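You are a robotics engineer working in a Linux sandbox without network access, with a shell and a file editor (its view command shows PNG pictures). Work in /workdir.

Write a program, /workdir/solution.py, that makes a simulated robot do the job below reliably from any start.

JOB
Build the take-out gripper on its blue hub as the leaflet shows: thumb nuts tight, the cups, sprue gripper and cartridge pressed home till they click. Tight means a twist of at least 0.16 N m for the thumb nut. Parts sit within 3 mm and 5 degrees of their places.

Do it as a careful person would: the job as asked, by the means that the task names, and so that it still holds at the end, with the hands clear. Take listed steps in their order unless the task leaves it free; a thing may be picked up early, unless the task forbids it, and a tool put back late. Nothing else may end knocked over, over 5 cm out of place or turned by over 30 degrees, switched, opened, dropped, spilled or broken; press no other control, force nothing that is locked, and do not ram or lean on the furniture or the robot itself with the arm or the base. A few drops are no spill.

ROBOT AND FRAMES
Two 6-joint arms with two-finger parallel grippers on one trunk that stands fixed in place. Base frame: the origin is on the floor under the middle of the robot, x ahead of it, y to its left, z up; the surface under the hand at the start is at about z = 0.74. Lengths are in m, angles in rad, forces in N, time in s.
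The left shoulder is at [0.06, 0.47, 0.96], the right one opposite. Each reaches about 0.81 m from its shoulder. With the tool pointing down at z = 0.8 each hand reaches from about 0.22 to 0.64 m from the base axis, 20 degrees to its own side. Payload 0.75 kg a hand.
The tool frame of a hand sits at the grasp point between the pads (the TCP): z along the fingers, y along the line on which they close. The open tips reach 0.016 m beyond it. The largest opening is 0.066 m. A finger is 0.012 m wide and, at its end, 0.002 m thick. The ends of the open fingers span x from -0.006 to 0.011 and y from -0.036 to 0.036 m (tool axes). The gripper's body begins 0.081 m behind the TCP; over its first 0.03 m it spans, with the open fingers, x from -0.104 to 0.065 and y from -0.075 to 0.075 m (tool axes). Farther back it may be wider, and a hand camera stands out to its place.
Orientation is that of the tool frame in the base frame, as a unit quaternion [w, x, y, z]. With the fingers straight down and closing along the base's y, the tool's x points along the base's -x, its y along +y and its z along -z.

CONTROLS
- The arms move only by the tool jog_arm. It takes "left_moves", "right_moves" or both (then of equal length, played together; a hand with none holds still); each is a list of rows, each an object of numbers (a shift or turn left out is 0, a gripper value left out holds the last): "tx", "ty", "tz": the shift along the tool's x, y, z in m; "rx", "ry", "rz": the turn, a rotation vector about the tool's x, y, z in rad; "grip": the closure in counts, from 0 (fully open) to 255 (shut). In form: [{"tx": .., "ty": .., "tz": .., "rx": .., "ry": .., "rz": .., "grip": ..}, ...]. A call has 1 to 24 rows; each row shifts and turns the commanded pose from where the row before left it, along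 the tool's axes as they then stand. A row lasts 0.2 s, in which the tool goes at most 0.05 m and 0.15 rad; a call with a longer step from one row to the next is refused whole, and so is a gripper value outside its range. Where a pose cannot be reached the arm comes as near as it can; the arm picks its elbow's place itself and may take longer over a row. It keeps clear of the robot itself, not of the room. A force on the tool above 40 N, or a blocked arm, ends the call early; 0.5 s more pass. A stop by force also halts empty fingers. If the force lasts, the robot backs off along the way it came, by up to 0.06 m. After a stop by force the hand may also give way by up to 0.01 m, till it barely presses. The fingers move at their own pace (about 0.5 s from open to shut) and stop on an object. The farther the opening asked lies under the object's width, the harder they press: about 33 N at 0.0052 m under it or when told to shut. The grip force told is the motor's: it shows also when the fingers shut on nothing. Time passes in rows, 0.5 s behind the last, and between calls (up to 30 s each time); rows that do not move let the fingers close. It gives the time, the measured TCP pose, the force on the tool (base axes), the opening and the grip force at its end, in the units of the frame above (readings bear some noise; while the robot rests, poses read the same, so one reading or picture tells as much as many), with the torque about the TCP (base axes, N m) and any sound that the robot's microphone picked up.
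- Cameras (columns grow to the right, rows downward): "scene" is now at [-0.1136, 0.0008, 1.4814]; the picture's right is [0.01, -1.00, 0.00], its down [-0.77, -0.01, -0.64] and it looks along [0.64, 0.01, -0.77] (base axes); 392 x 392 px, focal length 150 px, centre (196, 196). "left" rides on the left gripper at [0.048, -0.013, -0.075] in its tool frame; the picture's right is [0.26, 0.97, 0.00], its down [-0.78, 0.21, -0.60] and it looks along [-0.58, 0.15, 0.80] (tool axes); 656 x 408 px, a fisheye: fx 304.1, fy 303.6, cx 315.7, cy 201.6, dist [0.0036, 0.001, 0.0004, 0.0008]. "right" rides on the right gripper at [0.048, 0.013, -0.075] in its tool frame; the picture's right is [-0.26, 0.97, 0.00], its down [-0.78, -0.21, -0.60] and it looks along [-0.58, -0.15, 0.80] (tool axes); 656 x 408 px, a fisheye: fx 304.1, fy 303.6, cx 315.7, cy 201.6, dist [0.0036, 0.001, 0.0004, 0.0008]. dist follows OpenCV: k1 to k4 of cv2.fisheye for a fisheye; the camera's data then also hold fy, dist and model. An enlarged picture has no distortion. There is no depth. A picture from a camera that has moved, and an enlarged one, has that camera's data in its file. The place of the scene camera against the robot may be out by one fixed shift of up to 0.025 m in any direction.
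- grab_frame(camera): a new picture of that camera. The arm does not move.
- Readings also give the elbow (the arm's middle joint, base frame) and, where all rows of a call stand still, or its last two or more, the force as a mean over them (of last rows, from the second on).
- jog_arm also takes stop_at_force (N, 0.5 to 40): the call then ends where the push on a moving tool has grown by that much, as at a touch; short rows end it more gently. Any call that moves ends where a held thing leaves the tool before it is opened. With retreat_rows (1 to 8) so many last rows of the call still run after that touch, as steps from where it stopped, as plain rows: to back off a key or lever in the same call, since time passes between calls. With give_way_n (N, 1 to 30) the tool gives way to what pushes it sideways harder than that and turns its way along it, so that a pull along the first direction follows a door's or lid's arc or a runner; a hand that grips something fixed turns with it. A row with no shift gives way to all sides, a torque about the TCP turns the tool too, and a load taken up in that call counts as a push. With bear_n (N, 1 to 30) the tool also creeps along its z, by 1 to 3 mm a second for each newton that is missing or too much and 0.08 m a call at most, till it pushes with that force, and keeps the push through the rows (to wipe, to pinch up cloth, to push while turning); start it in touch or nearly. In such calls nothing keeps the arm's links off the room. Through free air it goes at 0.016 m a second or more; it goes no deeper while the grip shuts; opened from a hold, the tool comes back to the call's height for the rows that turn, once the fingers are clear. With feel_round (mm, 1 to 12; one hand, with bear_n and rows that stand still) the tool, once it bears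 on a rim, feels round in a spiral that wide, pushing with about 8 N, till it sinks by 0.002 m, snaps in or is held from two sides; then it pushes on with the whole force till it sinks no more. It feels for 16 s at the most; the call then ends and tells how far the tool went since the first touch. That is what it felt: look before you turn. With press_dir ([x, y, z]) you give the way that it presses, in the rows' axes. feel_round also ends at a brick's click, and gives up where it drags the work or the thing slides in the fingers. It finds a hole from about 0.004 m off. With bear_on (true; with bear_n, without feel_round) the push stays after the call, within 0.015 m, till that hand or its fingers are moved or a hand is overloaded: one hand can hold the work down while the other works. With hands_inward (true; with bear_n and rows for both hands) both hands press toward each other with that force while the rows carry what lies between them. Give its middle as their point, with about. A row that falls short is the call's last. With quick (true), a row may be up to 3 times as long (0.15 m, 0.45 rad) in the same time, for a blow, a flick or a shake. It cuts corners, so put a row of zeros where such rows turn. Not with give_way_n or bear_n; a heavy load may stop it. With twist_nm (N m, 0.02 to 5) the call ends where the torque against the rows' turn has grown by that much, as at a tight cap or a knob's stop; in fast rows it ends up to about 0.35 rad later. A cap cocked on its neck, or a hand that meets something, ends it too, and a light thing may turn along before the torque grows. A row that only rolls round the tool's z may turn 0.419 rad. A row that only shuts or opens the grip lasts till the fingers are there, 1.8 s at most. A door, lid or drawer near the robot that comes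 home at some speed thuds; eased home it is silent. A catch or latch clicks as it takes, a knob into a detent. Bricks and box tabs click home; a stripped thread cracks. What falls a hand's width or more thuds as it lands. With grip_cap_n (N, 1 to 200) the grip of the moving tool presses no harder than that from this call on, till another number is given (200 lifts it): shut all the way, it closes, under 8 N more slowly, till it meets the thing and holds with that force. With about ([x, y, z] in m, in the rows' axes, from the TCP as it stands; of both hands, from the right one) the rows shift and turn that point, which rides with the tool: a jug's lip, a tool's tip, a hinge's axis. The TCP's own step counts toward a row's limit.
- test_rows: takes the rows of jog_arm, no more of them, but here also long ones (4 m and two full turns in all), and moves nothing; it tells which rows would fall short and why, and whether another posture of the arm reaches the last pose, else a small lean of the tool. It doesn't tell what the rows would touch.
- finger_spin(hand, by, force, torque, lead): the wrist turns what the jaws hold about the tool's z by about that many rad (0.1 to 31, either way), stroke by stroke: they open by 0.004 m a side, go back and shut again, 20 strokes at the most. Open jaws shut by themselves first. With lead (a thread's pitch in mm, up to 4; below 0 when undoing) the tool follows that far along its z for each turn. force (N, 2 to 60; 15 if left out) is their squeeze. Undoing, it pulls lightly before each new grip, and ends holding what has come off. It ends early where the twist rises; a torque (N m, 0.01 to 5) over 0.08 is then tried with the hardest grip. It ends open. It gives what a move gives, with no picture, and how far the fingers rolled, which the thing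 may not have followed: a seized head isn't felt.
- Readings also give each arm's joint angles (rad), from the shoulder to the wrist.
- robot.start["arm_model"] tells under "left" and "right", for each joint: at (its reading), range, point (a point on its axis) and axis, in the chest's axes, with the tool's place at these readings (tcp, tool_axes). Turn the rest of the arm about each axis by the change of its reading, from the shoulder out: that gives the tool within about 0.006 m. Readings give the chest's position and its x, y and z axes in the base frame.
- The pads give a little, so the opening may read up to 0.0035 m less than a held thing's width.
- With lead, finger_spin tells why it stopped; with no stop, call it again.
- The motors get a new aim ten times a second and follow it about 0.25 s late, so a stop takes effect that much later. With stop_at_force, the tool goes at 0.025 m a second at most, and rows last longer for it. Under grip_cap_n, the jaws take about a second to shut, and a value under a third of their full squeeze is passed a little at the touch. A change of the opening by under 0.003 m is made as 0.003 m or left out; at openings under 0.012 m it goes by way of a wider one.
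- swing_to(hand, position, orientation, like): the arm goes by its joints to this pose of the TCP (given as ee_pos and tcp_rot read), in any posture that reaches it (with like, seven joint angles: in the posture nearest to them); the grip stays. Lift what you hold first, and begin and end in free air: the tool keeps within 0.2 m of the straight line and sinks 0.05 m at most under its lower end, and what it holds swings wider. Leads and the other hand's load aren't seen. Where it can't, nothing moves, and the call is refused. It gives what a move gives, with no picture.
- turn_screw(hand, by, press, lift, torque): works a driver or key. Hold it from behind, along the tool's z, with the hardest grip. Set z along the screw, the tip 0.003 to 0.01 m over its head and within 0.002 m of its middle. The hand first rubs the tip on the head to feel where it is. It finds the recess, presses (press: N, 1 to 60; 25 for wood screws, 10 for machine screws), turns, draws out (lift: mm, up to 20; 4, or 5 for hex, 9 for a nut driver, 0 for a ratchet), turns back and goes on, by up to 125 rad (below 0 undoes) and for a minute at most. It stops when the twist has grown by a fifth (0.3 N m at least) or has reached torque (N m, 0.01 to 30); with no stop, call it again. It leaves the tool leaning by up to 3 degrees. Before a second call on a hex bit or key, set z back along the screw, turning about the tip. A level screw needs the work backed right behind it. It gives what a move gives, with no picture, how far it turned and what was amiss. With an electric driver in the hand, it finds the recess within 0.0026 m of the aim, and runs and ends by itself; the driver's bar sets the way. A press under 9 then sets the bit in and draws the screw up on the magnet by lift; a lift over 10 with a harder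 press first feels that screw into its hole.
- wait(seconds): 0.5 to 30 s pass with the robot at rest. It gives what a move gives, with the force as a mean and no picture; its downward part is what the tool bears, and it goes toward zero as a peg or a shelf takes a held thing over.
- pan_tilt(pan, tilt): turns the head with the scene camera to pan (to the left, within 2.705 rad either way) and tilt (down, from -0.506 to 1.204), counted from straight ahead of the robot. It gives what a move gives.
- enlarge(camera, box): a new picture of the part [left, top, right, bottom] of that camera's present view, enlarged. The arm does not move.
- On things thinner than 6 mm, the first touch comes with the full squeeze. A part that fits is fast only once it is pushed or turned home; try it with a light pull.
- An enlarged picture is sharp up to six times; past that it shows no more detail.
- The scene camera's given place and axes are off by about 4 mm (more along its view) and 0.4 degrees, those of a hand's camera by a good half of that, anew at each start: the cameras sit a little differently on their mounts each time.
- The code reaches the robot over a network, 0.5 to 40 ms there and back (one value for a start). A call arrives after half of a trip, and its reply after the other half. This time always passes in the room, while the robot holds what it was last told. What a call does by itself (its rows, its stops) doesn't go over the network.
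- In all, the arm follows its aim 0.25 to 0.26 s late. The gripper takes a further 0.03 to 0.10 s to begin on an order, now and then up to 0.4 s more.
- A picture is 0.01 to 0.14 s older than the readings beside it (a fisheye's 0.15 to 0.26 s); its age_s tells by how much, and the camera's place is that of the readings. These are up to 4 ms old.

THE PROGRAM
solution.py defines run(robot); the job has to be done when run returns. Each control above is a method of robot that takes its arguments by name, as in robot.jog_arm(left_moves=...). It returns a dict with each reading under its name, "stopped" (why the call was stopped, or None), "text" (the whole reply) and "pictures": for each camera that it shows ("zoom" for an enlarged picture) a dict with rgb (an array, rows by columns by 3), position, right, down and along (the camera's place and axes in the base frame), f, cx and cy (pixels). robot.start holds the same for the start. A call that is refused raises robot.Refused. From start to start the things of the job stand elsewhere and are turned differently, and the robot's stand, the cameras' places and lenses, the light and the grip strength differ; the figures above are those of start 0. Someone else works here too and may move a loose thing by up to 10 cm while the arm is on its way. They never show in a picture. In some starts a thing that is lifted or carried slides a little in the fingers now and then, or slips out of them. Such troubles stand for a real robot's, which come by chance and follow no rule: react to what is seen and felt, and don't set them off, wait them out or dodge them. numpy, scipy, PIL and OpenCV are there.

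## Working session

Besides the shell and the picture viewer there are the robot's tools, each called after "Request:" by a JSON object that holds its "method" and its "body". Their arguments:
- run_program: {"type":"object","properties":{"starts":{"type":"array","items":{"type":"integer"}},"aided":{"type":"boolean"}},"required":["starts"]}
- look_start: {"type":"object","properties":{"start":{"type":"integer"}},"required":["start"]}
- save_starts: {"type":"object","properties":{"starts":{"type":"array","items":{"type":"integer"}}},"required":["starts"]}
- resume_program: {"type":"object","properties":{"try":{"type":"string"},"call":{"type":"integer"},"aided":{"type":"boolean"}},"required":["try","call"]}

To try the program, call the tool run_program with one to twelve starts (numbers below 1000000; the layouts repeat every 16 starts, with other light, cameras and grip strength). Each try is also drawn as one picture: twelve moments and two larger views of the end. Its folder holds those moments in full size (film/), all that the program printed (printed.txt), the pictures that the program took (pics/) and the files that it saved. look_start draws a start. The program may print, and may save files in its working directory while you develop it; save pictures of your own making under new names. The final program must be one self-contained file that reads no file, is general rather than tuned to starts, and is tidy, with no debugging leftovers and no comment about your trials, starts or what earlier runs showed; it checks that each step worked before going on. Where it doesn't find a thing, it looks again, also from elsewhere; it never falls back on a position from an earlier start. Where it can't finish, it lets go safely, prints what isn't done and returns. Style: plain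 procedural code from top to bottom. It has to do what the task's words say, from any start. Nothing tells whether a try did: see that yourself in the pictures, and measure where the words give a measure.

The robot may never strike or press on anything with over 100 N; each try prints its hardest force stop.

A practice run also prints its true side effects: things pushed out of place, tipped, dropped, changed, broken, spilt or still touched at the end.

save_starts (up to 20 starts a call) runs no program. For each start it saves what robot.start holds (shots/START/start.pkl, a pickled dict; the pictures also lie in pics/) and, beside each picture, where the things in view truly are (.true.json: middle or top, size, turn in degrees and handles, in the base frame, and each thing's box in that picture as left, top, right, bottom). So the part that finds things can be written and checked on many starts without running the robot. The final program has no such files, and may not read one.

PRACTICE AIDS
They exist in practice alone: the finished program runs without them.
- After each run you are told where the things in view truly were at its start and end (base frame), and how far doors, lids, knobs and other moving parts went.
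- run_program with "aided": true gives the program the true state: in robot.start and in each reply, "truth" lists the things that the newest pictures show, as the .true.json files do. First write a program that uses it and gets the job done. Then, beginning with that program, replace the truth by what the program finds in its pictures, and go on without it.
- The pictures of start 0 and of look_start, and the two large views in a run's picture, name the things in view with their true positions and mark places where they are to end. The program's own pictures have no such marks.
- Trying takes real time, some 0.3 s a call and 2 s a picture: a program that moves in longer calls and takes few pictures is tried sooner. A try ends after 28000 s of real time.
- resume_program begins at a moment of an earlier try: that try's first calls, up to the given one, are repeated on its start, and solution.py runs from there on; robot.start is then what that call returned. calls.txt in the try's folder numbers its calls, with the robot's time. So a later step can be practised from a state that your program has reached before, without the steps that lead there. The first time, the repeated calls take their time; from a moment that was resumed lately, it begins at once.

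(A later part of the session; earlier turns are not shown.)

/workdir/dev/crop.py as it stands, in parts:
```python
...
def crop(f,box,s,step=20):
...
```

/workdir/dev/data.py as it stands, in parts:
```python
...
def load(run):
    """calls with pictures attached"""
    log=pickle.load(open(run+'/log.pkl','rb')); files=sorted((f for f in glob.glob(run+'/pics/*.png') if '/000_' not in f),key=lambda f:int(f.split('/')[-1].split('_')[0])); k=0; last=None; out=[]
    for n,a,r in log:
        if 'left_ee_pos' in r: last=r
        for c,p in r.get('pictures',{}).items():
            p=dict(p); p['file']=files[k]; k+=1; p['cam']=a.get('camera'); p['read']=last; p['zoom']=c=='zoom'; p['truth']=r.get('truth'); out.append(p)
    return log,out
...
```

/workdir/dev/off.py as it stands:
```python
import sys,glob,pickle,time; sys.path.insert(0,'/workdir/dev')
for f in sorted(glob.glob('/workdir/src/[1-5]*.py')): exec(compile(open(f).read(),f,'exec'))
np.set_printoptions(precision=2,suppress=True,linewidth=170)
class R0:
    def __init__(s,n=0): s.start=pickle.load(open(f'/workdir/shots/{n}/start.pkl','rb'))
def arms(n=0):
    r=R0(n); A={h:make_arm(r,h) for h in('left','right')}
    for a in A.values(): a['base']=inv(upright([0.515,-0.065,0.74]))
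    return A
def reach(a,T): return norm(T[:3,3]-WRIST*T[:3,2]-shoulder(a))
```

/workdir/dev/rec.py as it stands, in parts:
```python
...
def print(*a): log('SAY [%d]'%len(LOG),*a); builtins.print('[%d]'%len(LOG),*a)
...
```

Request:
{"method": "run_program", "body": {"starts": [1000,1001,1002,1003,1004,1005,1006,1007,1008,1009,1010,1011]}}

```text
start 1000: the program ran to its end; ended at 1864 s after 1388 calls; force stops 0; side effects: none; picture: runs/036_start1000/film.png
truly, at the start (base frame, m): cup rail middle [0.538, 0.093, 0.771], turned -84.0 degrees; cup rail middle [0.637, 0.049, 0.771], turned -63.0 degrees; thumb nut middle [0.508, 0.22, 0.747], turned -116.0 degrees; suction cup middle [0.486, -0.291, 0.763], turned -92.0 degrees; suction cup middle [0.484, -0.355, 0.763], turned -92.0 degrees; thumb nut middle [0.415, 0.098, 0.747], turned -71.0 degrees; suction cup middle [0.55, -0.293, 0.763], turned -92.0 degrees; suction cup middle [0.548, -0.357, 0.763], turned -92.0 degrees; sprue gripper middle [0.391, -0.166, 0.78], turned -80.0 degrees; vacuum cartridge middle [0.404, -0.233, 0.771], turned -80.0 degrees; parts block middle [0.397, -0.2, 0.749], turned -80.0 degrees; peg board middle [0.517, -0.324, 0.748], turned -92.0 degrees
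truly, at the end (base frame, m): cup rail middle [0.557, -0.065, 0.837], turned -90.0 degrees; cup rail middle [0.473, -0.065, 0.837], turned -90.0 degrees; thumb nut middle [0.473, -0.065, 0.833], turned -161.0 degrees; suction cup middle [0.473, -0.022, 0.876], turned -75.0 degrees; suction cup middle [0.473, -0.109, 0.876], turned -62.0 degrees; thumb nut middle [0.557, -0.065, 0.833], turned -139.0 degrees; suction cup middle [0.557, -0.021, 0.876], turned -33.0 degrees; suction cup middle [0.557, -0.108, 0.876], turned -72.0 degrees; sprue gripper middle [0.515, -0.065, 0.828], turned -90.0 degrees; vacuum cartridge middle [0.607, -0.065, 0.819], turned -11.0 degrees; parts block middle [0.396, -0.202, 0.749], turned -79.0 degrees; filter middle [0.485, 0.565, 0.771], turned -90.0 degrees; peg board middle [0.513, -0.33, 0.748], turned -92.0 degrees; scrap tray middle [0.525, 0.44, 0.755], turned -90.0 degrees; filter block middle [0.485, 0.565, 0.749], turned -90.0 degrees
The take-out gripper is built.

start 1001: the program ran to its end; ended at 1955 s after 1471 calls; force stops 0; side effects: none; picture: runs/036_start1001/film.png
truly, at the start (base frame, m): cup rail middle [0.532, 0.111, 0.771], turned -111.0 degrees; cup rail middle [0.617, 0.146, 0.771], turned -102.0 degrees; thumb nut middle [0.392, 0.114, 0.747], turned -57.0 degrees; suction cup middle [0.54, -0.211, 0.763], turned -122.0 degrees; suction cup middle [0.506, -0.265, 0.763], turned -122.0 degrees; thumb nut middle [0.466, 0.13, 0.747], turned -57.0 degrees; suction cup middle [0.594, -0.244, 0.763], turned -122.0 degrees; suction cup middle [0.56, -0.299, 0.763], turned -122.0 degrees; sprue gripper middle [0.38, -0.183, 0.78], turned -118.0 degrees; vacuum cartridge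 middle [0.348, -0.243, 0.771], turned -118.0 degrees; parts block middle [0.364, -0.213, 0.749], turned -118.0 degrees; peg board middle [0.55, -0.255, 0.748], turned -122.0 degrees
truly, at the end (base frame, m): cup rail middle [0.557, -0.065, 0.837], turned -90.0 degrees; cup rail middle [0.473, -0.064, 0.837], turned -90.0 degrees; thumb nut middle [0.557, -0.065, 0.833], turned -139.0 degrees; suction cup middle [0.473, -0.108, 0.876], turned -111.0 degrees; suction cup middle [0.473, -0.021, 0.876], turned -93.0 degrees; thumb nut middle [0.473, -0.065, 0.833], turned -64.0 degrees; suction cup middle [0.557, -0.022, 0.876], turned -132.0 degrees; suction cup middle [0.557, -0.109, 0.876], turned -112.0 degrees; sprue gripper middle [0.515, -0.065, 0.828], turned -89.0 degrees; vacuum cartridge middle [0.607, -0.065, 0.819], turned -38.0 degrees; parts block middle [0.363, -0.214, 0.749], turned -118.0 degrees; filter middle [0.485, 0.565, 0.771], turned -90.0 degrees; scrap tray middle [0.525, 0.44, 0.755], turned -90.0 degrees; filter block middle [0.485, 0.565, 0.749], turned -90.0 degrees; peg board middle [0.551, -0.257, 0.748], turned -122.0 degrees
Trying again: the right hand was stopped: stopped (right hand): the held thing left the tool; the commanded pose is now the measured one.
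The take-out gripper is built.

start 1002: the program ran to its end; ended at 1680 s after 1240 calls; force stops 0; side effects: none; picture: runs/036_start1002/film.png
truly, at the start (base frame, m): cup rail middle [0.519, 0.17, 0.771], turned -104.0 degrees; cup rail middle [0.638, 0.063, 0.771], turned -117.0 degrees; thumb nut middle [0.391, 0.087, 0.747], turned -90.0 degrees; suction cup middle [0.506, -0.303, 0.763], turned -53.0 degrees; suction cup middle [0.544, -0.355, 0.763], turned -53.0 degrees; thumb nut middle [0.495, 0.058, 0.747], turned -125.0 degrees; suction cup middle [0.557, -0.265, 0.763], turned -53.0 degrees; suction cup middle [0.595, -0.316, 0.763], turned -53.0 degrees; sprue gripper middle [0.344, -0.195, 0.78], turned -61.0 degrees; vacuum cartridge middle [0.377, -0.255, 0.771], turned -61.0 degrees; parts block middle [0.36, -0.225, 0.749], turned -61.0 degrees; peg board middle [0.55, -0.31, 0.748], turned -53.0 degrees
truly, at the end (base frame, m): cup rail middle [0.557, -0.066, 0.837], turned -90.0 degrees; cup rail middle [0.473, -0.066, 0.837], turned -90.0 degrees; thumb nut middle [0.557, -0.065, 0.833], turned -110.0 degrees; suction cup middle [0.557, -0.109, 0.876], turned -33.0 degrees; suction cup middle [0.473, -0.109, 0.876], turned -19.0 degrees; thumb nut middle [0.473, -0.065, 0.833], turned -161.0 degrees; suction cup middle [0.473, -0.022, 0.876], turned -24.0 degrees; suction cup middle [0.557, -0.022, 0.876], turned -63.0 degrees; sprue gripper middle [0.515, -0.065, 0.828], turned -90.0 degrees; vacuum cartridge middle [0.607, -0.065, 0.819], turned -109.0 degrees; parts block middle [0.36, -0.226, 0.749], turned -61.0 degrees; filter middle [0.485, 0.565, 0.771], turned -90.0 degrees; scrap tray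 middle [0.525, 0.44, 0.755], turned -90.0 degrees; filter block middle [0.485, 0.565, 0.749], turned -90.0 degrees; peg board middle [0.547, -0.311, 0.748], turned -53.0 degrees
The take-out gripper is built.

start 1003: the program ran to its end; ended at 1680 s after 1253 calls; force stops 0; side effects: none; picture: runs/036_start1003/film.png
truly, at the start (base frame, m): cup rail middle [0.51, 0.091, 0.771], turned -84.0 degrees; cup rail middle [0.616, 0.019, 0.771], turned -90.0 degrees; thumb nut middle [0.338, 0.078, 0.747], turned -66.0 degrees; suction cup middle [0.47, -0.197, 0.763], turned -85.0 degrees; suction cup middle [0.476, -0.261, 0.763], turned -85.0 degrees; thumb nut middle [0.45, 0.098, 0.747], turned -123.0 degrees; suction cup middle [0.533, -0.191, 0.763], turned -85.0 degrees; suction cup middle [0.539, -0.255, 0.763], turned -85.0 degrees; sprue gripper middle [0.341, -0.208, 0.78], turned -88.0 degrees; vacuum cartridge middle [0.343, -0.276, 0.771], turned -88.0 degrees; parts block middle [0.342, -0.242, 0.749], turned -88.0 degrees; peg board middle [0.504, -0.226, 0.748], turned -85.0 degrees
truly, at the end (base frame, m): cup rail middle [0.557, -0.065, 0.837], turned -90.0 degrees; cup rail middle [0.473, -0.066, 0.837], turned -90.0 degrees; thumb nut middle [0.557, -0.065, 0.833], turned -86.0 degrees; suction cup middle [0.473, -0.022, 0.876], turned -74.0 degrees; suction cup middle [0.473, -0.109, 0.876], turned -75.0 degrees; thumb nut middle [0.473, -0.065, 0.833], turned -173.0 degrees; suction cup middle [0.557, -0.021, 0.876], turned -24.0 degrees; sprue gripper middle [0.515, -0.065, 0.828], turned -90.0 degrees; vacuum cartridge middle [0.607, -0.065, 0.819], turned -18.0 degrees; parts block middle [0.341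, -0.243, 0.749], turned -89.0 degrees; filter middle [0.485, 0.565, 0.771], turned -90.0 degrees; scrap tray middle [0.525, 0.44, 0.755], turned -90.0 degrees; filter block middle [0.485, 0.565, 0.749], turned -90.0 degrees; peg board middle [0.505, -0.227, 0.748], turned -84.0 degrees
The take-out gripper is built.

start 1004: the program ran to its end; ended at 1674 s after 1300 calls; force stops 0; side effects: none; picture: runs/036_start1004/film.png
truly, at the start (base frame, m): cup rail middle [0.537, 0.135, 0.771], turned -96.0 degrees; cup rail middle [0.616, 0.133, 0.771], turned -92.0 degrees; thumb nut middle [0.48, 0.183, 0.747], turned -74.0 degrees; suction cup middle [0.543, -0.195, 0.763], turned -104.0 degrees; suction cup middle [0.527, -0.257, 0.763], turned -104.0 degrees; thumb nut middle [0.38, 0.04, 0.747], turned -58.0 degrees; suction cup middle [0.605, -0.211, 0.763], turned -104.0 degrees; suction cup middle [0.589, -0.273, 0.763], turned -104.0 degrees; sprue gripper middle [0.359, -0.115, 0.78], turned -81.0 degrees; vacuum cartridge middle [0.369, -0.182, 0.771], turned -81.0 degrees; parts block middle [0.364, -0.149, 0.749], turned -81.0 degrees; peg board middle [0.566, -0.234, 0.748], turned -104.0 degrees
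truly, at the end (base frame, m): cup rail middle [0.557, -0.065, 0.837], turned -90.0 degrees; cup rail middle [0.473, -0.065, 0.837], turned -90.0 degrees; thumb nut middle [0.473, -0.065, 0.833], turned -123.0 degrees; suction cup middle [0.473, -0.021, 0.876], turned -84.0 degrees; suction cup middle [0.473, -0.108, 0.876], turned -84.0 degrees; thumb nut middle [0.557, -0.065, 0.833], turned -86.0 degrees; suction cup middle [0.557, -0.022, 0.876], turned -64.0 degrees; suction cup middle [0.557, -0.109, 0.876], turned -96.0 degrees; sprue gripper middle [0.515, -0.065, 0.828], turned -90.0 degrees; vacuum cartridge middle [0.607, -0.065, 0.819], turned -32.0 degrees; scrap tray middle [0.525, 0.44, 0.755], turned -90.0 degrees; filter block middle [0.485, 0.565, 0.749], turned -90.0 degrees; parts block middle [0.363, -0.15, 0.749], turned -82.0 degrees; peg board middle [0.564, -0.233, 0.748], turned -105.0 degrees; clogged filter middle [0.615, 0.565, 0.765], turned -90.0 degrees
The take-out gripper is built.

start 1005: the program ran to its end; ended at 1729 s after 1276 calls; force stops 0; side effects: none; picture: runs/036_start1005/film.png
truly, at the start (base frame, m): cup rail middle [0.533, 0.111, 0.771], turned -87.0 degrees; cup rail middle [0.588, 0.175, 0.771], turned -98.0 degrees; thumb nut middle [0.413, 0.111, 0.747], turned -58.0 degrees; suction cup middle [0.535, -0.262, 0.763], turned -110.0 degrees; suction cup middle [0.513, -0.322, 0.763], turned -110.0 degrees; thumb nut middle [0.366, -0.009, 0.747], turned -105.0 degrees; suction cup middle [0.595, -0.284, 0.763], turned -110.0 degrees; suction cup middle [0.573, -0.345, 0.763], turned -110.0 degrees; sprue gripper middle [0.395, -0.227, 0.78], turned -120.0 degrees; vacuum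 cartridge middle [0.362, -0.286, 0.771], turned -120.0 degrees; parts block middle [0.378, -0.256, 0.749], turned -120.0 degrees; peg board middle [0.554, -0.303, 0.748], turned -110.0 degrees
truly, at the end (base frame, m): cup rail middle [0.557, -0.065, 0.837], turned -90.0 degrees; cup rail middle [0.473, -0.066, 0.837], turned -90.0 degrees; thumb nut middle [0.473, -0.065, 0.833], turned -88.0 degrees; suction cup middle [0.473, -0.022, 0.876], turned -82.0 degrees; suction cup middle [0.557, -0.109, 0.876], turned -90.0 degrees; thumb nut middle [0.557, -0.065, 0.833], turned -112.0 degrees; suction cup middle [0.557, -0.022, 0.876], turned -121.0 degrees; suction cup middle [0.473, -0.109, 0.876], turned -82.0 degrees; sprue gripper middle [0.515, -0.065, 0.828], turned -90.0 degrees; vacuum cartridge middle [0.607, -0.065, 0.819], turned -171.0 degrees; parts block middle [0.377, -0.257, 0.749], turned -120.0 degrees; filter middle [0.485, 0.565, 0.771], turned -90.0 degrees; scrap tray middle [0.525, 0.44, 0.755], turned -90.0 degrees; filter block middle [0.485, 0.565, 0.749], turned -90.0 degrees; peg board middle [0.552, -0.303, 0.748], turned -112.0 degrees; clogged filter middle [0.615, 0.565, 0.765], turned -90.0 degrees
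The take-out gripper is built.

start 1006: the program ran to its end; ended at 1840 s after 1398 calls; force stops 0; side effects: none; picture: runs/036_start1006/film.png
truly, at the start (base frame, m): cup rail middle [0.498, 0.12, 0.771], turned -90.0 degrees; cup rail middle [0.587, 0.087, 0.771], turned -95.0 degrees; thumb nut middle [0.559, 0.194, 0.747], turned -65.0 degrees; suction cup middle [0.515, -0.299, 0.763], turned -73.0 degrees; suction cup middle [0.534, -0.36, 0.763], turned -73.0 degrees; thumb nut middle [0.342, -0.007, 0.747], turned -112.0 degrees; suction cup middle [0.577, -0.28, 0.763], turned -73.0 degrees; suction cup middle [0.595, -0.342, 0.763], turned -73.0 degrees; sprue gripper middle [0.432, -0.208, 0.78], turned -101.0 degrees; vacuum cartridge middle [0.419, -0.275, 0.771], turned -101.0 degrees; parts block middle [0.425, -0.241, 0.749], turned -101.0 degrees; gripper leaflet middle [0.757, 0.052, 0.873], turned -93.0 degrees
truly, at the end (base frame, m): cup rail middle [0.557, -0.065, 0.837], turned -90.0 degrees; cup rail middle [0.473, -0.065, 0.837], turned -90.0 degrees; thumb nut middle [0.473, -0.065, 0.833], turned 172.0 degrees; suction cup middle [0.473, -0.022, 0.876], turned -53.0 degrees; suction cup middle [0.473, -0.109, 0.876], turned -40.0 degrees; thumb nut middle [0.557, -0.065, 0.833], turned -141.0 degrees; suction cup middle [0.557, -0.022, 0.876], turned -83.0 degrees; suction cup middle [0.557, -0.109, 0.876], turned -53.0 degrees; sprue gripper middle [0.515, -0.065, 0.828], turned -90.0 degrees; vacuum cartridge middle [0.607, -0.065, 0.819], turned -151.0 degrees; parts block middle [0.424, -0.242, 0.749], turned -101.0 degrees; filter middle [0.485, 0.565, 0.771], turned -90.0 degrees; scrap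 tray middle [0.525, 0.44, 0.755], turned -90.0 degrees; filter block middle [0.485, 0.565, 0.749], turned -90.0 degrees; peg board middle [0.553, -0.319, 0.748], turned -73.0 degrees
Trying again: the right hand was stopped: stopped in row 10 (right hand): the held thing left the tool; the commanded pose is now the measured one.
The take-out gripper is built.

start 1007: the program ran to its end; ended at 1673 s after 1241 calls; force stops 0; side effects: none; picture: runs/036_start1007/film.png
truly, at the start (base frame, m): cup rail middle [0.407, 0.14, 0.771], turned -101.0 degrees; cup rail middle [0.584, 0.076, 0.771], turned -58.0 degrees; thumb nut middle [0.474, 0.187, 0.747], turned -111.0 degrees; suction cup middle [0.578, -0.268, 0.763], turned -105.0 degrees; suction cup middle [0.562, -0.33, 0.763], turned -105.0 degrees; thumb nut middle [0.352, 0.001, 0.747], turned -84.0 degrees; suction cup middle [0.64, -0.284, 0.763], turned -105.0 degrees; suction cup middle [0.624, -0.346, 0.763], turned -105.0 degrees; sprue gripper middle [0.418, -0.215, 0.78], turned -54.0 degrees; vacuum cartridge middle [0.458, -0.27, 0.771], turned -54.0 degrees; parts block middle [0.438, -0.242, 0.749], turned -54.0 degrees
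truly, at the end (base frame, m): cup rail middle [0.473, -0.065, 0.837], turned -90.0 degrees; cup rail middle [0.557, -0.065, 0.837], turned -91.0 degrees; thumb nut middle [0.473, -0.065, 0.833], turned -157.0 degrees; thumb nut middle [0.557, -0.065, 0.833], turned -91.0 degrees; suction cup middle [0.557, -0.021, 0.876], turned -104.0 degrees; suction cup middle [0.473, -0.022, 0.876], turned -65.0 degrees; sprue gripper middle [0.515, -0.065, 0.828], turned -90.0 degrees; vacuum cartridge middle [0.607, -0.065, 0.819], turned 16.0 degrees; parts block middle [0.437, -0.243, 0.749], turned -55.0 degrees; filter middle [0.485, 0.565, 0.771], turned -90.0 degrees; scrap tray middle [0.525, 0.44, 0.755], turned -90.0 degrees; filter block middle [0.485, 0.565, 0.749], turned -90.0 degrees; peg board middle [0.597, -0.31, 0.748], turned -105.0 degrees
The take-out gripper is built.

start 1008: the program ran to its end; ended at 1701 s after 1266 calls; force stops 0; side effects: none; picture: runs/036_start1008/film.png
truly, at the start (base frame, m): cup rail middle [0.547, 0.144, 0.771], turned -85.0 degrees; cup rail middle [0.592, 0.13, 0.771], turned -87.0 degrees; thumb nut middle [0.424, 0.143, 0.747], turned -73.0 degrees; suction cup middle [0.513, -0.211, 0.763], turned -86.0 degrees; suction cup middle [0.518, -0.275, 0.763], turned -86.0 degrees; thumb nut middle [0.487, 0.082, 0.747], turned -64.0 degrees; suction cup middle [0.577, -0.207, 0.763], turned -86.0 degrees; suction cup middle [0.581, -0.271, 0.763], turned -86.0 degrees; sprue gripper middle [0.375, -0.142, 0.78], turned -89.0 degrees; vacuum cartridge middle [0.376, -0.21, 0.771], turned -89.0 degrees; parts block middle [0.376, -0.176, 0.749], turned -89.0 degrees; gripper leaflet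 middle [0.738, 0.037, 0.873], turned -92.0 degrees; scrap tray middle [0.525, 0.44, 0.755], turned -90.0 degrees
truly, at the end (base frame, m): cup rail middle [0.557, -0.065, 0.837], turned -90.0 degrees; cup rail middle [0.473, -0.065, 0.837], turned -90.0 degrees; thumb nut middle [0.557, -0.065, 0.833], turned -123.0 degrees; suction cup middle [0.557, -0.108, 0.876], turned -76.0 degrees; suction cup middle [0.473, -0.021, 0.876], turned -66.0 degrees; thumb nut middle [0.473, -0.065, 0.833], turned -93.0 degrees; suction cup middle [0.557, -0.021, 0.876], turned -106.0 degrees; suction cup middle [0.473, -0.108, 0.876], turned -64.0 degrees; sprue gripper middle [0.515, -0.065, 0.828], turned -90.0 degrees; vacuum cartridge middle [0.607, -0.065, 0.819], turned -150.0 degrees; parts block middle [0.375, -0.176, 0.749], turned -89.0 degrees; filter middle [0.485, 0.565, 0.771], turned -90.0 degrees; scrap tray middle [0.525, 0.44, 0.755], turned -90.0 degrees; filter block middle [0.485, 0.565, 0.749], turned -90.0 degrees; peg board middle [0.541, -0.24, 0.748], turned -87.0 degrees
The take-out gripper is built.

start 1009: the program ran to its end; ended at 1743 s after 1325 calls; force stops 0; side effects: none; picture: runs/036_start1009/film.png
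truly, at the start (base frame, m): cup rail middle [0.408, 0.115, 0.771], turned -93.0 degrees; cup rail middle [0.574, 0.17, 0.771], turned -60.0 degrees; thumb nut middle [0.458, 0.184, 0.747], turned -91.0 degrees; suction cup middle [0.498, -0.185, 0.763], turned -86.0 degrees; suction cup middle [0.503, -0.249, 0.763], turned -86.0 degrees; thumb nut middle [0.486, 0.082, 0.747], turned -71.0 degrees; suction cup middle [0.562, -0.18, 0.763], turned -86.0 degrees; suction cup middle [0.567, -0.244, 0.763], turned -86.0 degrees; sprue gripper middle [0.345, -0.186, 0.78], turned -72.0 degrees; vacuum cartridge middle [0.365, -0.251, 0.771], turned -72.0 degrees; parts block middle [0.355, -0.218, 0.749], turned -72.0 degrees; peg board middle [0.532, -0.214, 0.748], turned -86.0 degrees
truly, at the end (base frame, m): cup rail middle [0.557, -0.065, 0.837], turned -90.0 degrees; cup rail middle [0.473, -0.065, 0.837], turned -90.0 degrees; thumb nut middle [0.557, -0.065, 0.833], turned -133.0 degrees; suction cup middle [0.473, -0.109, 0.876], turned -87.0 degrees; suction cup middle [0.473, -0.022, 0.876], turned -57.0 degrees; thumb nut middle [0.473, -0.065, 0.833], turned -107.0 degrees; suction cup middle [0.557, -0.021, 0.876], turned -107.0 degrees; suction cup middle [0.557, -0.108, 0.876], turned -75.0 degrees; sprue gripper middle [0.515, -0.065, 0.828], turned -90.0 degrees; vacuum cartridge middle [0.607, -0.065, 0.819], turned -13.0 degrees; parts block middle [0.354, -0.221, 0.749], turned -72.0 degrees; filter middle [0.485, 0.565, 0.771], turned -90.0 degrees; scrap tray middle [0.525, 0.44, 0.755], turned -90.0 degrees; filter block middle [0.485, 0.565, 0.749], turned -90.0 degrees; peg board middle [0.531, -0.215, 0.748], turned -87.0 degrees
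Trying again: the thumb nut is not where it was.
The take-out gripper is built.

start 1010: the program ran to its end; ended at 1732 s after 1287 calls; force stops 0; side effects: none; picture: runs/036_start1010/film.png
truly, at the start (base frame, m): cup rail middle [0.527, 0.109, 0.771], turned -92.0 degrees; cup rail middle [0.574, 0.119, 0.771], turned -96.0 degrees; thumb nut middle [0.563, 0.216, 0.747], turned -123.0 degrees; suction cup middle [0.529, -0.275, 0.763], turned -89.0 degrees; suction cup middle [0.53, -0.339, 0.763], turned -89.0 degrees; thumb nut middle [0.35, 0.025, 0.747], turned -60.0 degrees; suction cup middle [0.593, -0.275, 0.763], turned -89.0 degrees; suction cup middle [0.593, -0.339, 0.763], turned -89.0 degrees; sprue gripper middle [0.391, -0.199, 0.78], turned -77.0 degrees; vacuum cartridge middle [0.407, -0.265, 0.771], turned -77.0 degrees; parts block middle [0.399, -0.232, 0.749], turned -77.0 degrees; peg board middle [0.561, -0.307, 0.748], turned -89.0 degrees
truly, at the end (base frame, m): cup rail middle [0.557, -0.065, 0.837], turned -90.0 degrees; cup rail middle [0.473, -0.066, 0.837], turned -90.0 degrees; thumb nut middle [0.473, -0.065, 0.833], turned -171.0 degrees; suction cup middle [0.473, -0.022, 0.876], turned -59.0 degrees; suction cup middle [0.557, -0.109, 0.876], turned -69.0 degrees; thumb nut middle [0.557, -0.065, 0.833], turned -91.0 degrees; suction cup middle [0.557, -0.022, 0.876], turned -98.0 degrees; suction cup middle [0.473, -0.109, 0.876], turned -61.0 degrees; sprue gripper middle [0.515, -0.065, 0.828], turned -90.0 degrees; vacuum cartridge middle [0.607, -0.065, 0.819], turned -128.0 degrees; parts block middle [0.398, -0.232, 0.749], turned -77.0 degrees; filter middle [0.485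, 0.565, 0.771], turned -90.0 degrees; scrap tray middle [0.525, 0.44, 0.755], turned -90.0 degrees; filter block middle [0.485, 0.565, 0.749], turned -90.0 degrees; peg board middle [0.559, -0.308, 0.748], turned -90.0 degrees
The take-out gripper is built.

start 1011: the program ran to its end; ended at 1744 s after 1315 calls; force stops 0; side effects: none; picture: runs/036_start1011/film.png
truly, at the start (base frame, m): cup rail middle [0.539, 0.147, 0.771], turned -100.0 degrees; cup rail middle [0.591, 0.136, 0.771], turned -96.0 degrees; thumb nut middle [0.383, 0.169, 0.747], turned -113.0 degrees; suction cup middle [0.588, -0.274, 0.763], turned -66.0 degrees; suction cup middle [0.614, -0.332, 0.763], turned -66.0 degrees; thumb nut middle [0.399, -0.003, 0.747], turned -121.0 degrees; suction cup middle [0.646, -0.248, 0.763], turned -66.0 degrees; suction cup middle [0.672, -0.306, 0.763], turned -66.0 degrees; sprue gripper middle [0.424, -0.145, 0.78], turned -74.0 degrees; vacuum cartridge middle [0.443, -0.211, 0.771], turned -74.0 degrees; parts block middle [0.434, -0.178, 0.749], turned -74.0 degrees
truly, at the end (base frame, m): cup rail middle [0.557, -0.065, 0.837], turned -90.0 degrees; cup rail middle [0.473, -0.066, 0.837], turned -90.0 degrees; thumb nut middle [0.473, -0.065, 0.833], turned -151.0 degrees; suction cup middle [0.557, -0.109, 0.876], turned -58.0 degrees; suction cup middle [0.473, -0.022, 0.876], turned -36.0 degrees; thumb nut middle [0.557, -0.065, 0.833], turned -130.0 degrees; suction cup middle [0.557, -0.022, 0.876], turned -46.0 degrees; suction cup middle [0.473, -0.109, 0.876], turned -35.0 degrees; sprue gripper middle [0.515, -0.065, 0.828], turned -90.0 degrees; vacuum cartridge middle [0.607, -0.065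, 0.819], turned -18.0 degrees; scrap tray middle [0.525, 0.44, 0.755], turned -90.0 degrees; filter block middle [0.485, 0.565, 0.749], turned -90.0 degrees; parts block middle [0.433, -0.179, 0.749], turned -74.0 degrees
The take-out gripper is built.
```

View /workdir/runs/036_start1007/film.png

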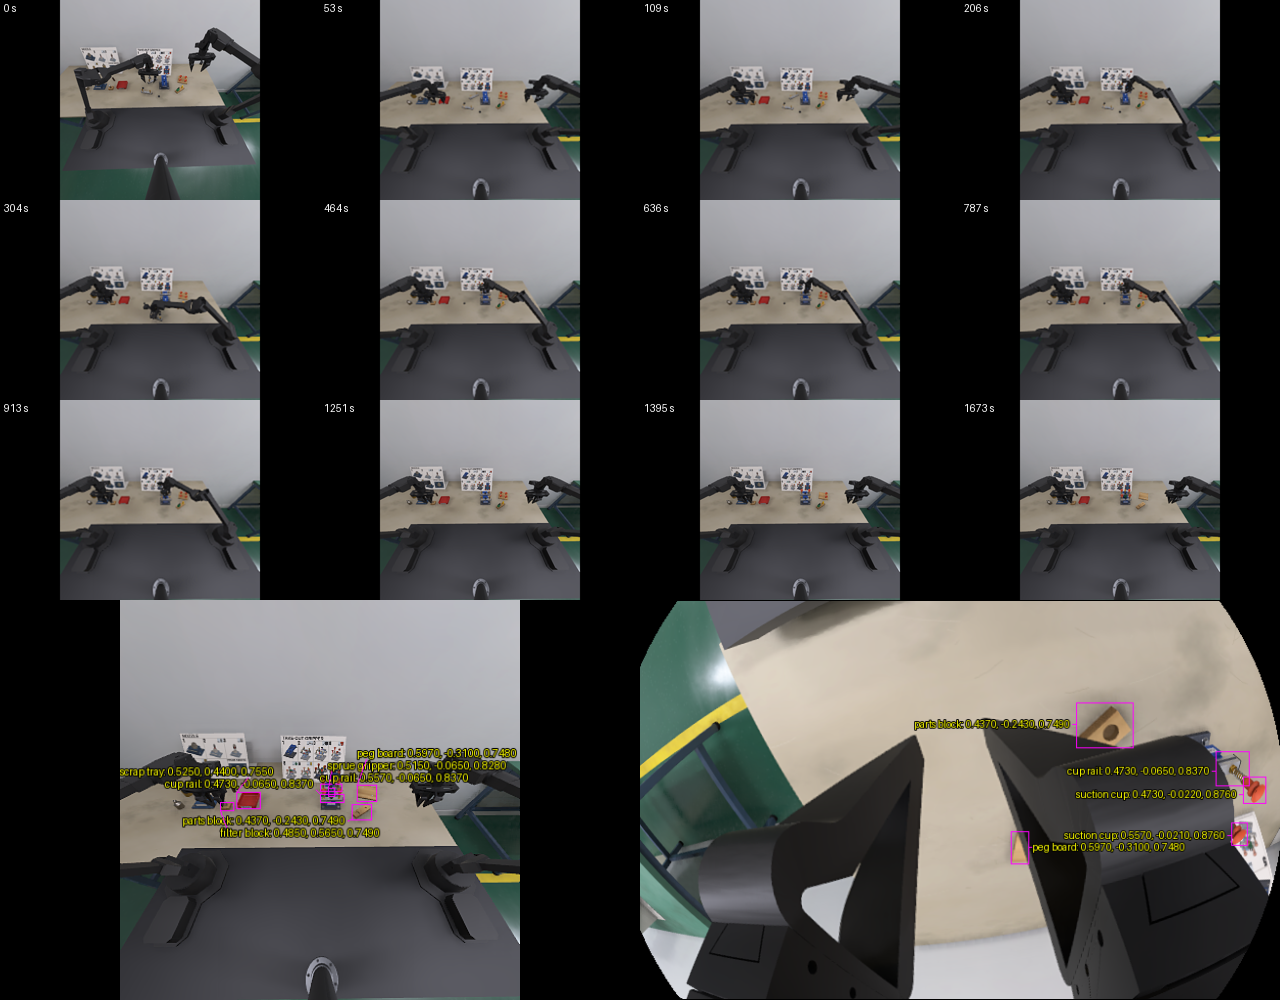

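View /workdir/runs/036_start1003/film.png

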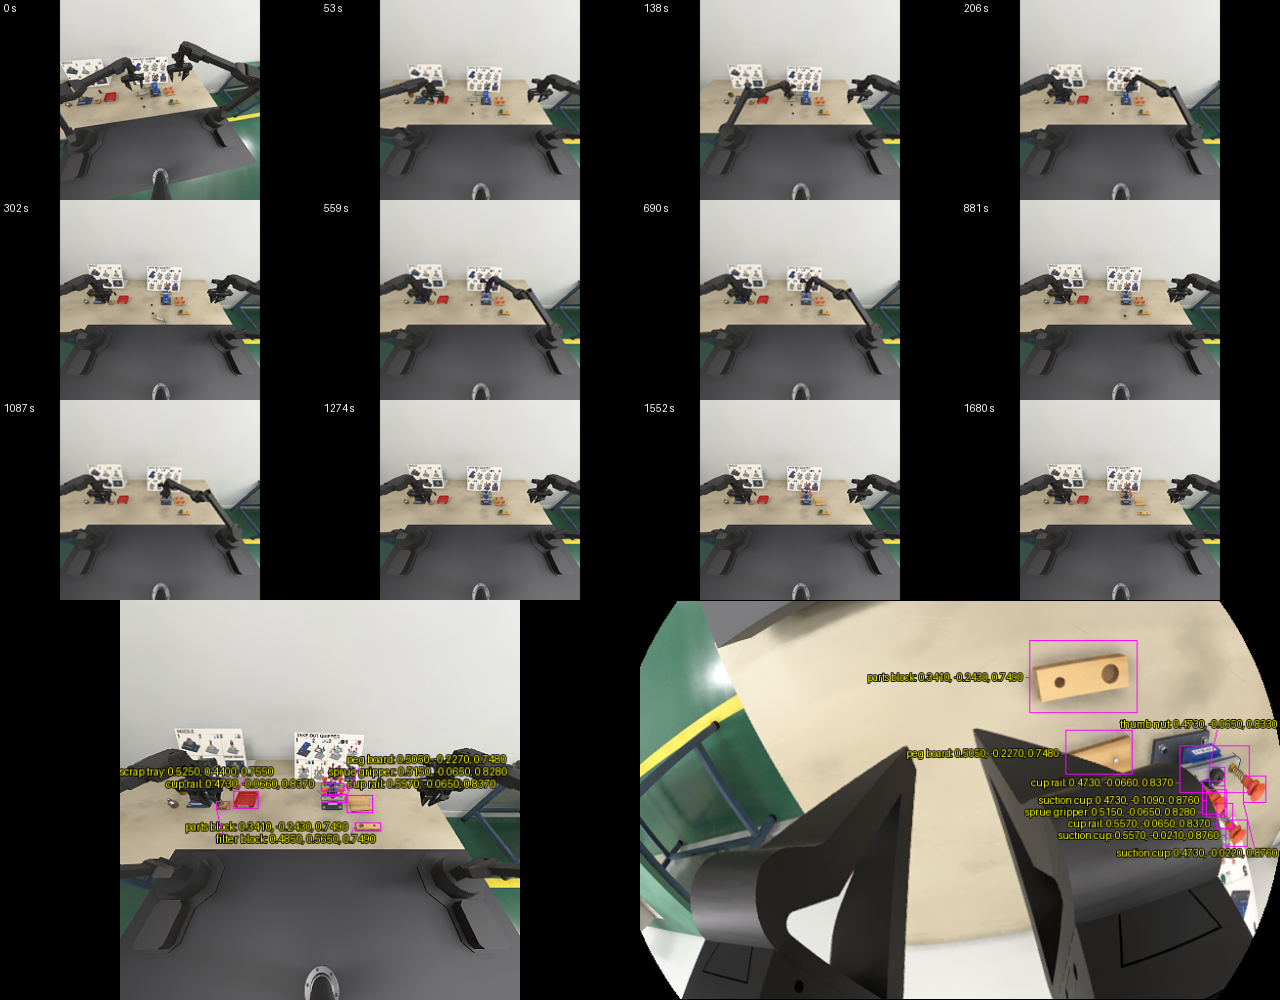

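```bash
cd /workdir && md5sum solution.py; ls runs/036_start1007 runs/036_start1007/film; wc runs/036_start1007/calls.txt; sed -n '1,3p;590,612p' runs/036_start1007/calls.txt | cut -c1-260; for r in runs/036_start*; do echo "$r snap $(grep -ci snap $r/calls.txt) thud $(grep -ci thud $r/calls.txt) crack $(grep -ci crack $r/calls.txt) torque-stops $(grep -ci 'torque' $r/calls.txt)"; done
```

```text
7c50935af04a2f886d02b9514013ee60  solution.py
runs/036_start1007:
calls.txt
film
film.png
pics
printed.txt
solution.py

runs/036_start1007/film:
00_0s.png
01_53s.png
02_109s.png
03_206s.png
04_304s.png
05_464s.png
06_636s.png
07_787s.png
08_913s.png
09_1251s.png
10_1395s.png
11_1673s.png
 1241  4964 24897 runs/036_start1007/calls.txt
1 1.9 s swing_to
2 2.9 s wait
3 4.3 s swing_to
590 811.5 s enlarge
591 819.0 s jog_arm
592 824.6 s jog_arm
593 825.8 s jog_arm
594 826.5 s swing_to
595 827.5 s wait
596 827.5 s enlarge
597 830.6 s jog_arm
598 831.4 s swing_to
599 832.4 s wait
600 832.4 s enlarge
601 833.8 s jog_arm
602 834.6 s swing_to
603 835.6 s wait
604 836.9 s jog_arm
605 838.0 s jog_arm
606 838.8 s swing_to
607 839.8 s wait
608 839.8 s enlarge
609 845.6 s jog_arm
610 846.3 s jog_arm
611 847.0 s swing_to
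612 848.0 s wait
runs/036_start1000 snap 0 thud 0 crack 0 torque-stops 0
runs/036_start1001 snap 0 thud 0 crack 0 torque-stops 0
runs/036_start1002 snap 0 thud 0 crack 0 torque-stops 0
runs/036_start1003 snap 0 thud 0 crack 0 torque-stops 0
runs/036_start1004 snap 0 thud 0 crack 0 torque-stops 0
runs/036_start1005 snap 0 thud 0 crack 0 torque-stops 0
runs/036_start1006 snap 0 thud 0 crack 0 torque-stops 0
runs/036_start1007 snap 0 thud 0 crack 0 torque-stops 0
runs/036_start1008 snap 0 thud 0 crack 0 torque-stops 0
runs/036_start1009 snap 0 thud 0 crack 0 torque-stops 0
runs/036_start1010 snap 0 thud 0 crack 0 torque-stops 0
runs/036_start1011 snap 0 thud 0 crack 0 torque-stops 0
```

```bash
cd /workdir && ls runs/036_start1007/pics | tail -12; cat > dev/t72.py <<'EOF'
exec(open('/workdir/dev/off.py').read())
import os,json
from PIL import Image, ImageDraw
ims=[]
for d in sorted(glob.glob('/workdir/runs/036_start*')):
    fs=sorted(glob.glob(d+'/pics/*_zoom.png'),key=lambda f:int(os.path.basename(f).split('_')[0]))
    best=None
    for f in fs[-16:]:
        im=np.array(Image.open(f).convert('RGB')).astype(float)
        if max(im.shape[:2])>400: continue          # the head camera's tiles only
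        red=((im[...,0]>1.7*im[...,1])&(im[...,0]>90)).sum(); blue=((im[...,2]>1.6*im[...,0])&(im[...,2]>60)).sum()
        s=min(red,blue)
        if best is None or s>best[0]: best=(s,f)
    print(os.path.basename(d),len(fs),best and os.path.basename(best[1]))
    ims.append((os.path.basename(d)[9:],best and best[1],fs[-1]))
for col,name in ((1,'head'),(2,'hand')):
    M=Image.new('RGB',(4*392,3*392))
    for k,row in enumerate(ims):
        if row[col]:
            im=Image.open(row[col]).convert('RGB'); im.thumbnail((392,392)); ImageDraw.Draw(im).text((4,4),row[0],fill=(255,255,0)); M.paste(im,(k%4*392,k//4*392))
    M.save('/tmp/end_%s.png'%name)
EOF
python3 dev/t72.py
```

```text
990_zoom.json
990_zoom.png
991_zoom.json
991_zoom.png
992_zoom.json
992_zoom.png
993_zoom.json
993_zoom.png
994_zoom.json
994_zoom.png
995_zoom.json
995_zoom.png
036_start1000 179 1392_zoom.png
036_start1001 219 1461_zoom.png
036_start1002 179 1243_zoom.png
036_start1003 179 1258_zoom.png
036_start1004 209 1303_zoom.png
036_start1005 209 1275_zoom.png
036_start1006 231 1397_zoom.png
036_start1007 179 1241_zoom.png
036_start1008 220 1261_zoom.png
036_start1009 218 1321_zoom.png
036_start1010 208 1289_zoom.png
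036_start1011 209 1311_zoom.png
```

View /tmp/end_hand.png

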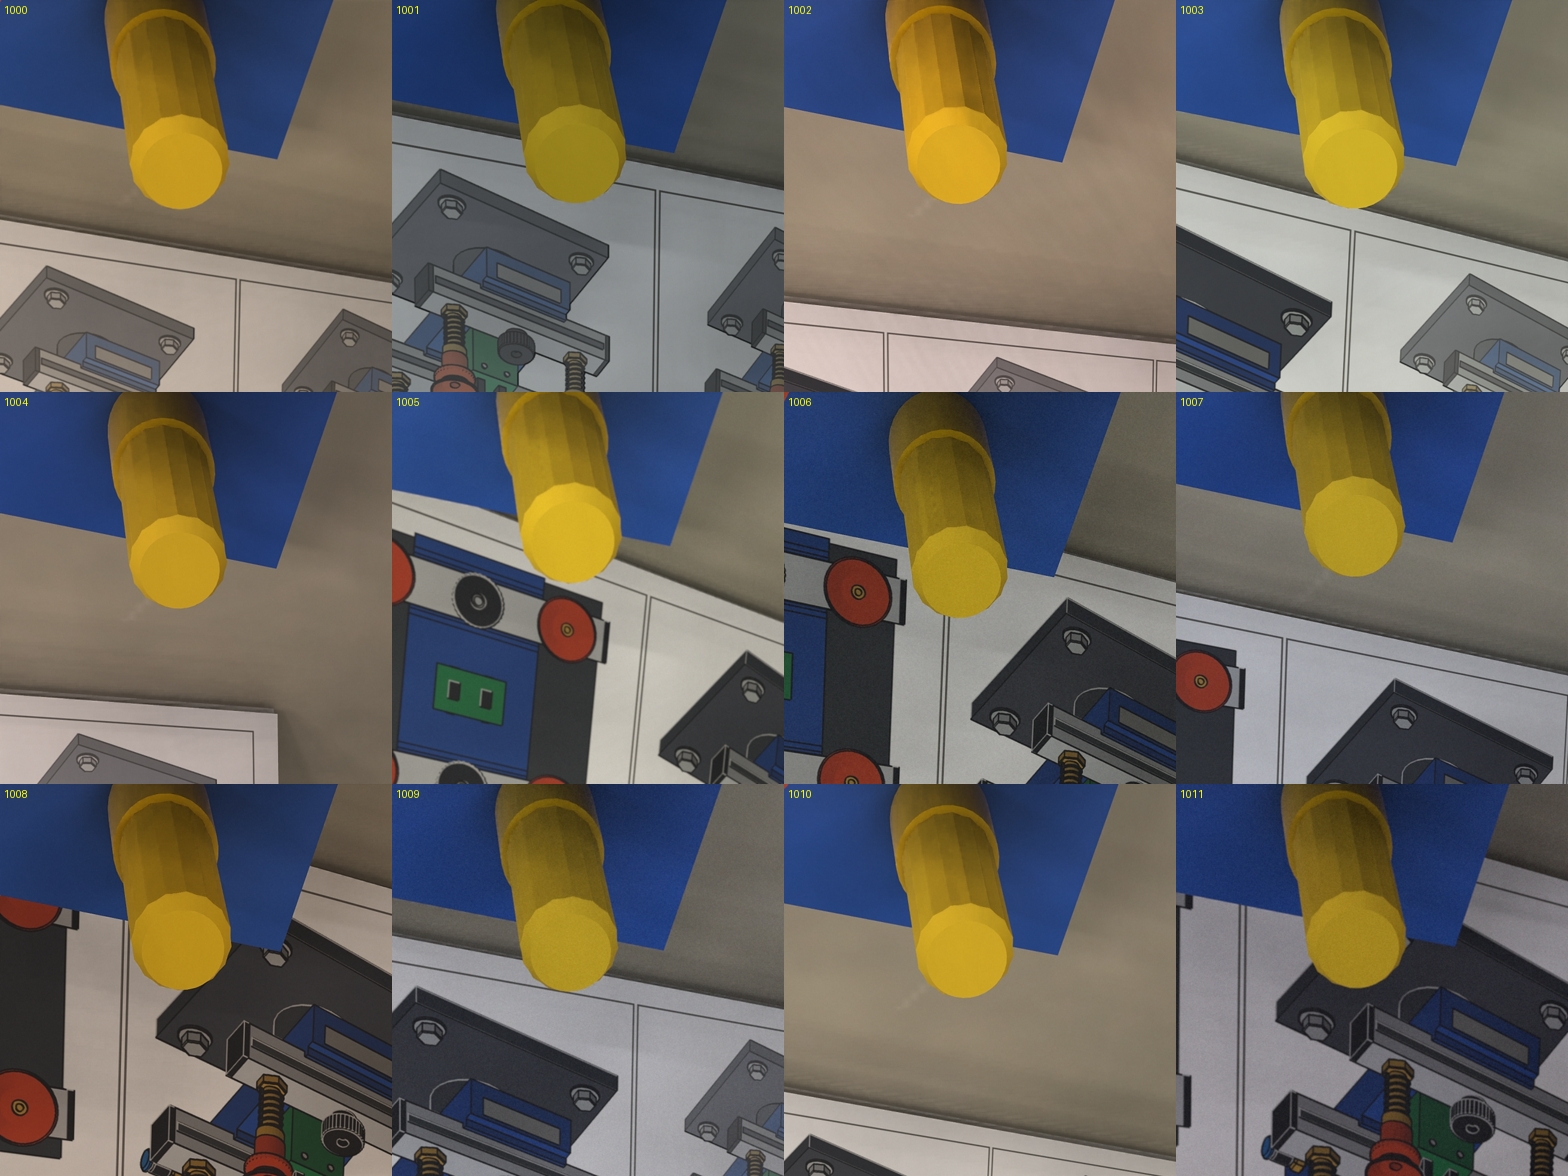

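View /tmp/end_head.png

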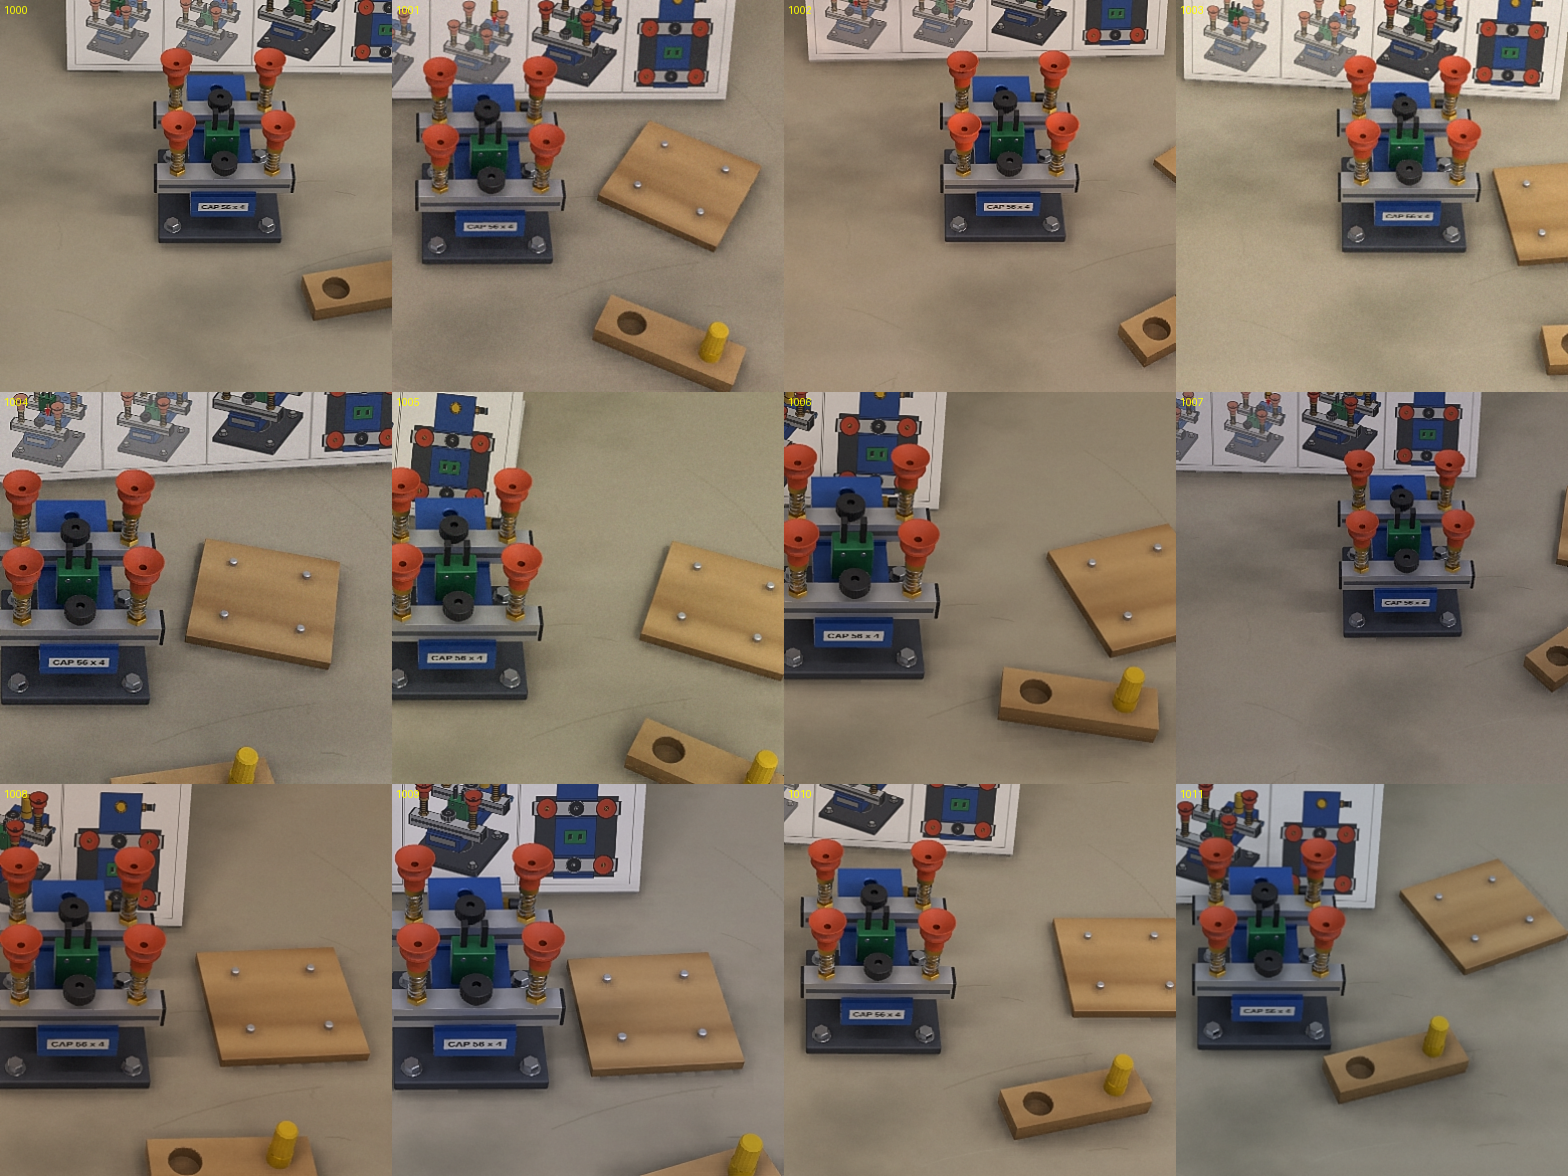

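```bash
cd /workdir && for s in 1001 1006 1009 1002; do echo "$s: $(grep grab_frame runs/036_start$s/calls.txt | awk '{printf "%s ",$1}')"; done; cat > dev/t73.py <<'EOF'
import glob,os,json,numpy as np,cv2
from PIL import Image, ImageDraw
M=Image.new('RGB',(1000,500))
for k,s in enumerate((1003,1007)):
    im=Image.open(sorted(glob.glob(f'/workdir/runs/036_start{s}/film/*.png'))[-1]).convert('RGB'); w,h=im.size
    print(im.size); c=im.crop((int(w*.45),int(h*.40),int(w*.61),int(h*.56))).resize((500,500),Image.LANCZOS); ImageDraw.Draw(c).text((4,4),str(s),fill=(255,255,0)); M.paste(c,(k*500,0))
M.save('/tmp/last.png')
for s in (1001,1006):
    d=f'/workdir/runs/036_start{s}'
    fs=sorted(glob.glob(d+'/pics/*_zoom.png'),key=lambda f:int(os.path.basename(f).split('_')[0]))
    groups=[];prev=-9
    for f in fs:
        n=int(os.path.basename(f).split('_')[0])
        if max(Image.open(f).size)>400: continue
        if n-prev>2: groups.append([])
        groups[-1].append(f); prev=n
    M=Image.new('RGB',(4*400,5*230))
    for k,g in enumerate(groups[:20]):
        can=np.zeros((560,1000,3),np.uint8)
        for f in g:
            j=json.load(open(f[:-4]+'.json')); a=np.array(Image.open(f).convert('RGB'))
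            cv2.warpAffine(a,np.array([[1,0,520-j['cx']],[0,1,330-j['cy']]],float),(1000,560),can,borderMode=cv2.BORDER_TRANSPARENT)
        im=Image.fromarray(can).resize((400,224),Image.LANCZOS); ImageDraw.Draw(im).text((4,4),os.path.basename(g[0]),fill=(255,255,0)); M.paste(im,(k%4*400,k//4*230))
    M.save(f'/tmp/sv{s}.png'); print(s,len(groups))
EOF
python3 dev/t73.py
```

```text
1001: 6 15 90 134 195 244 302 774 816 852 1096 1155 1215 1277 1339 1399 
1006: 6 15 90 132 185 230 286 646 693 733 775 1030 1092 1152 1214 1274 1336 
1009: 6 15 90 146 191 245 289 640 663 708 957 1020 1083 1145 1206 1259 
1002: 6 13 86 127 179 220 274 592 632 878 938 997 1066 1128 1183 
(640, 400)
(640, 400)
1001 15
1006 16
```

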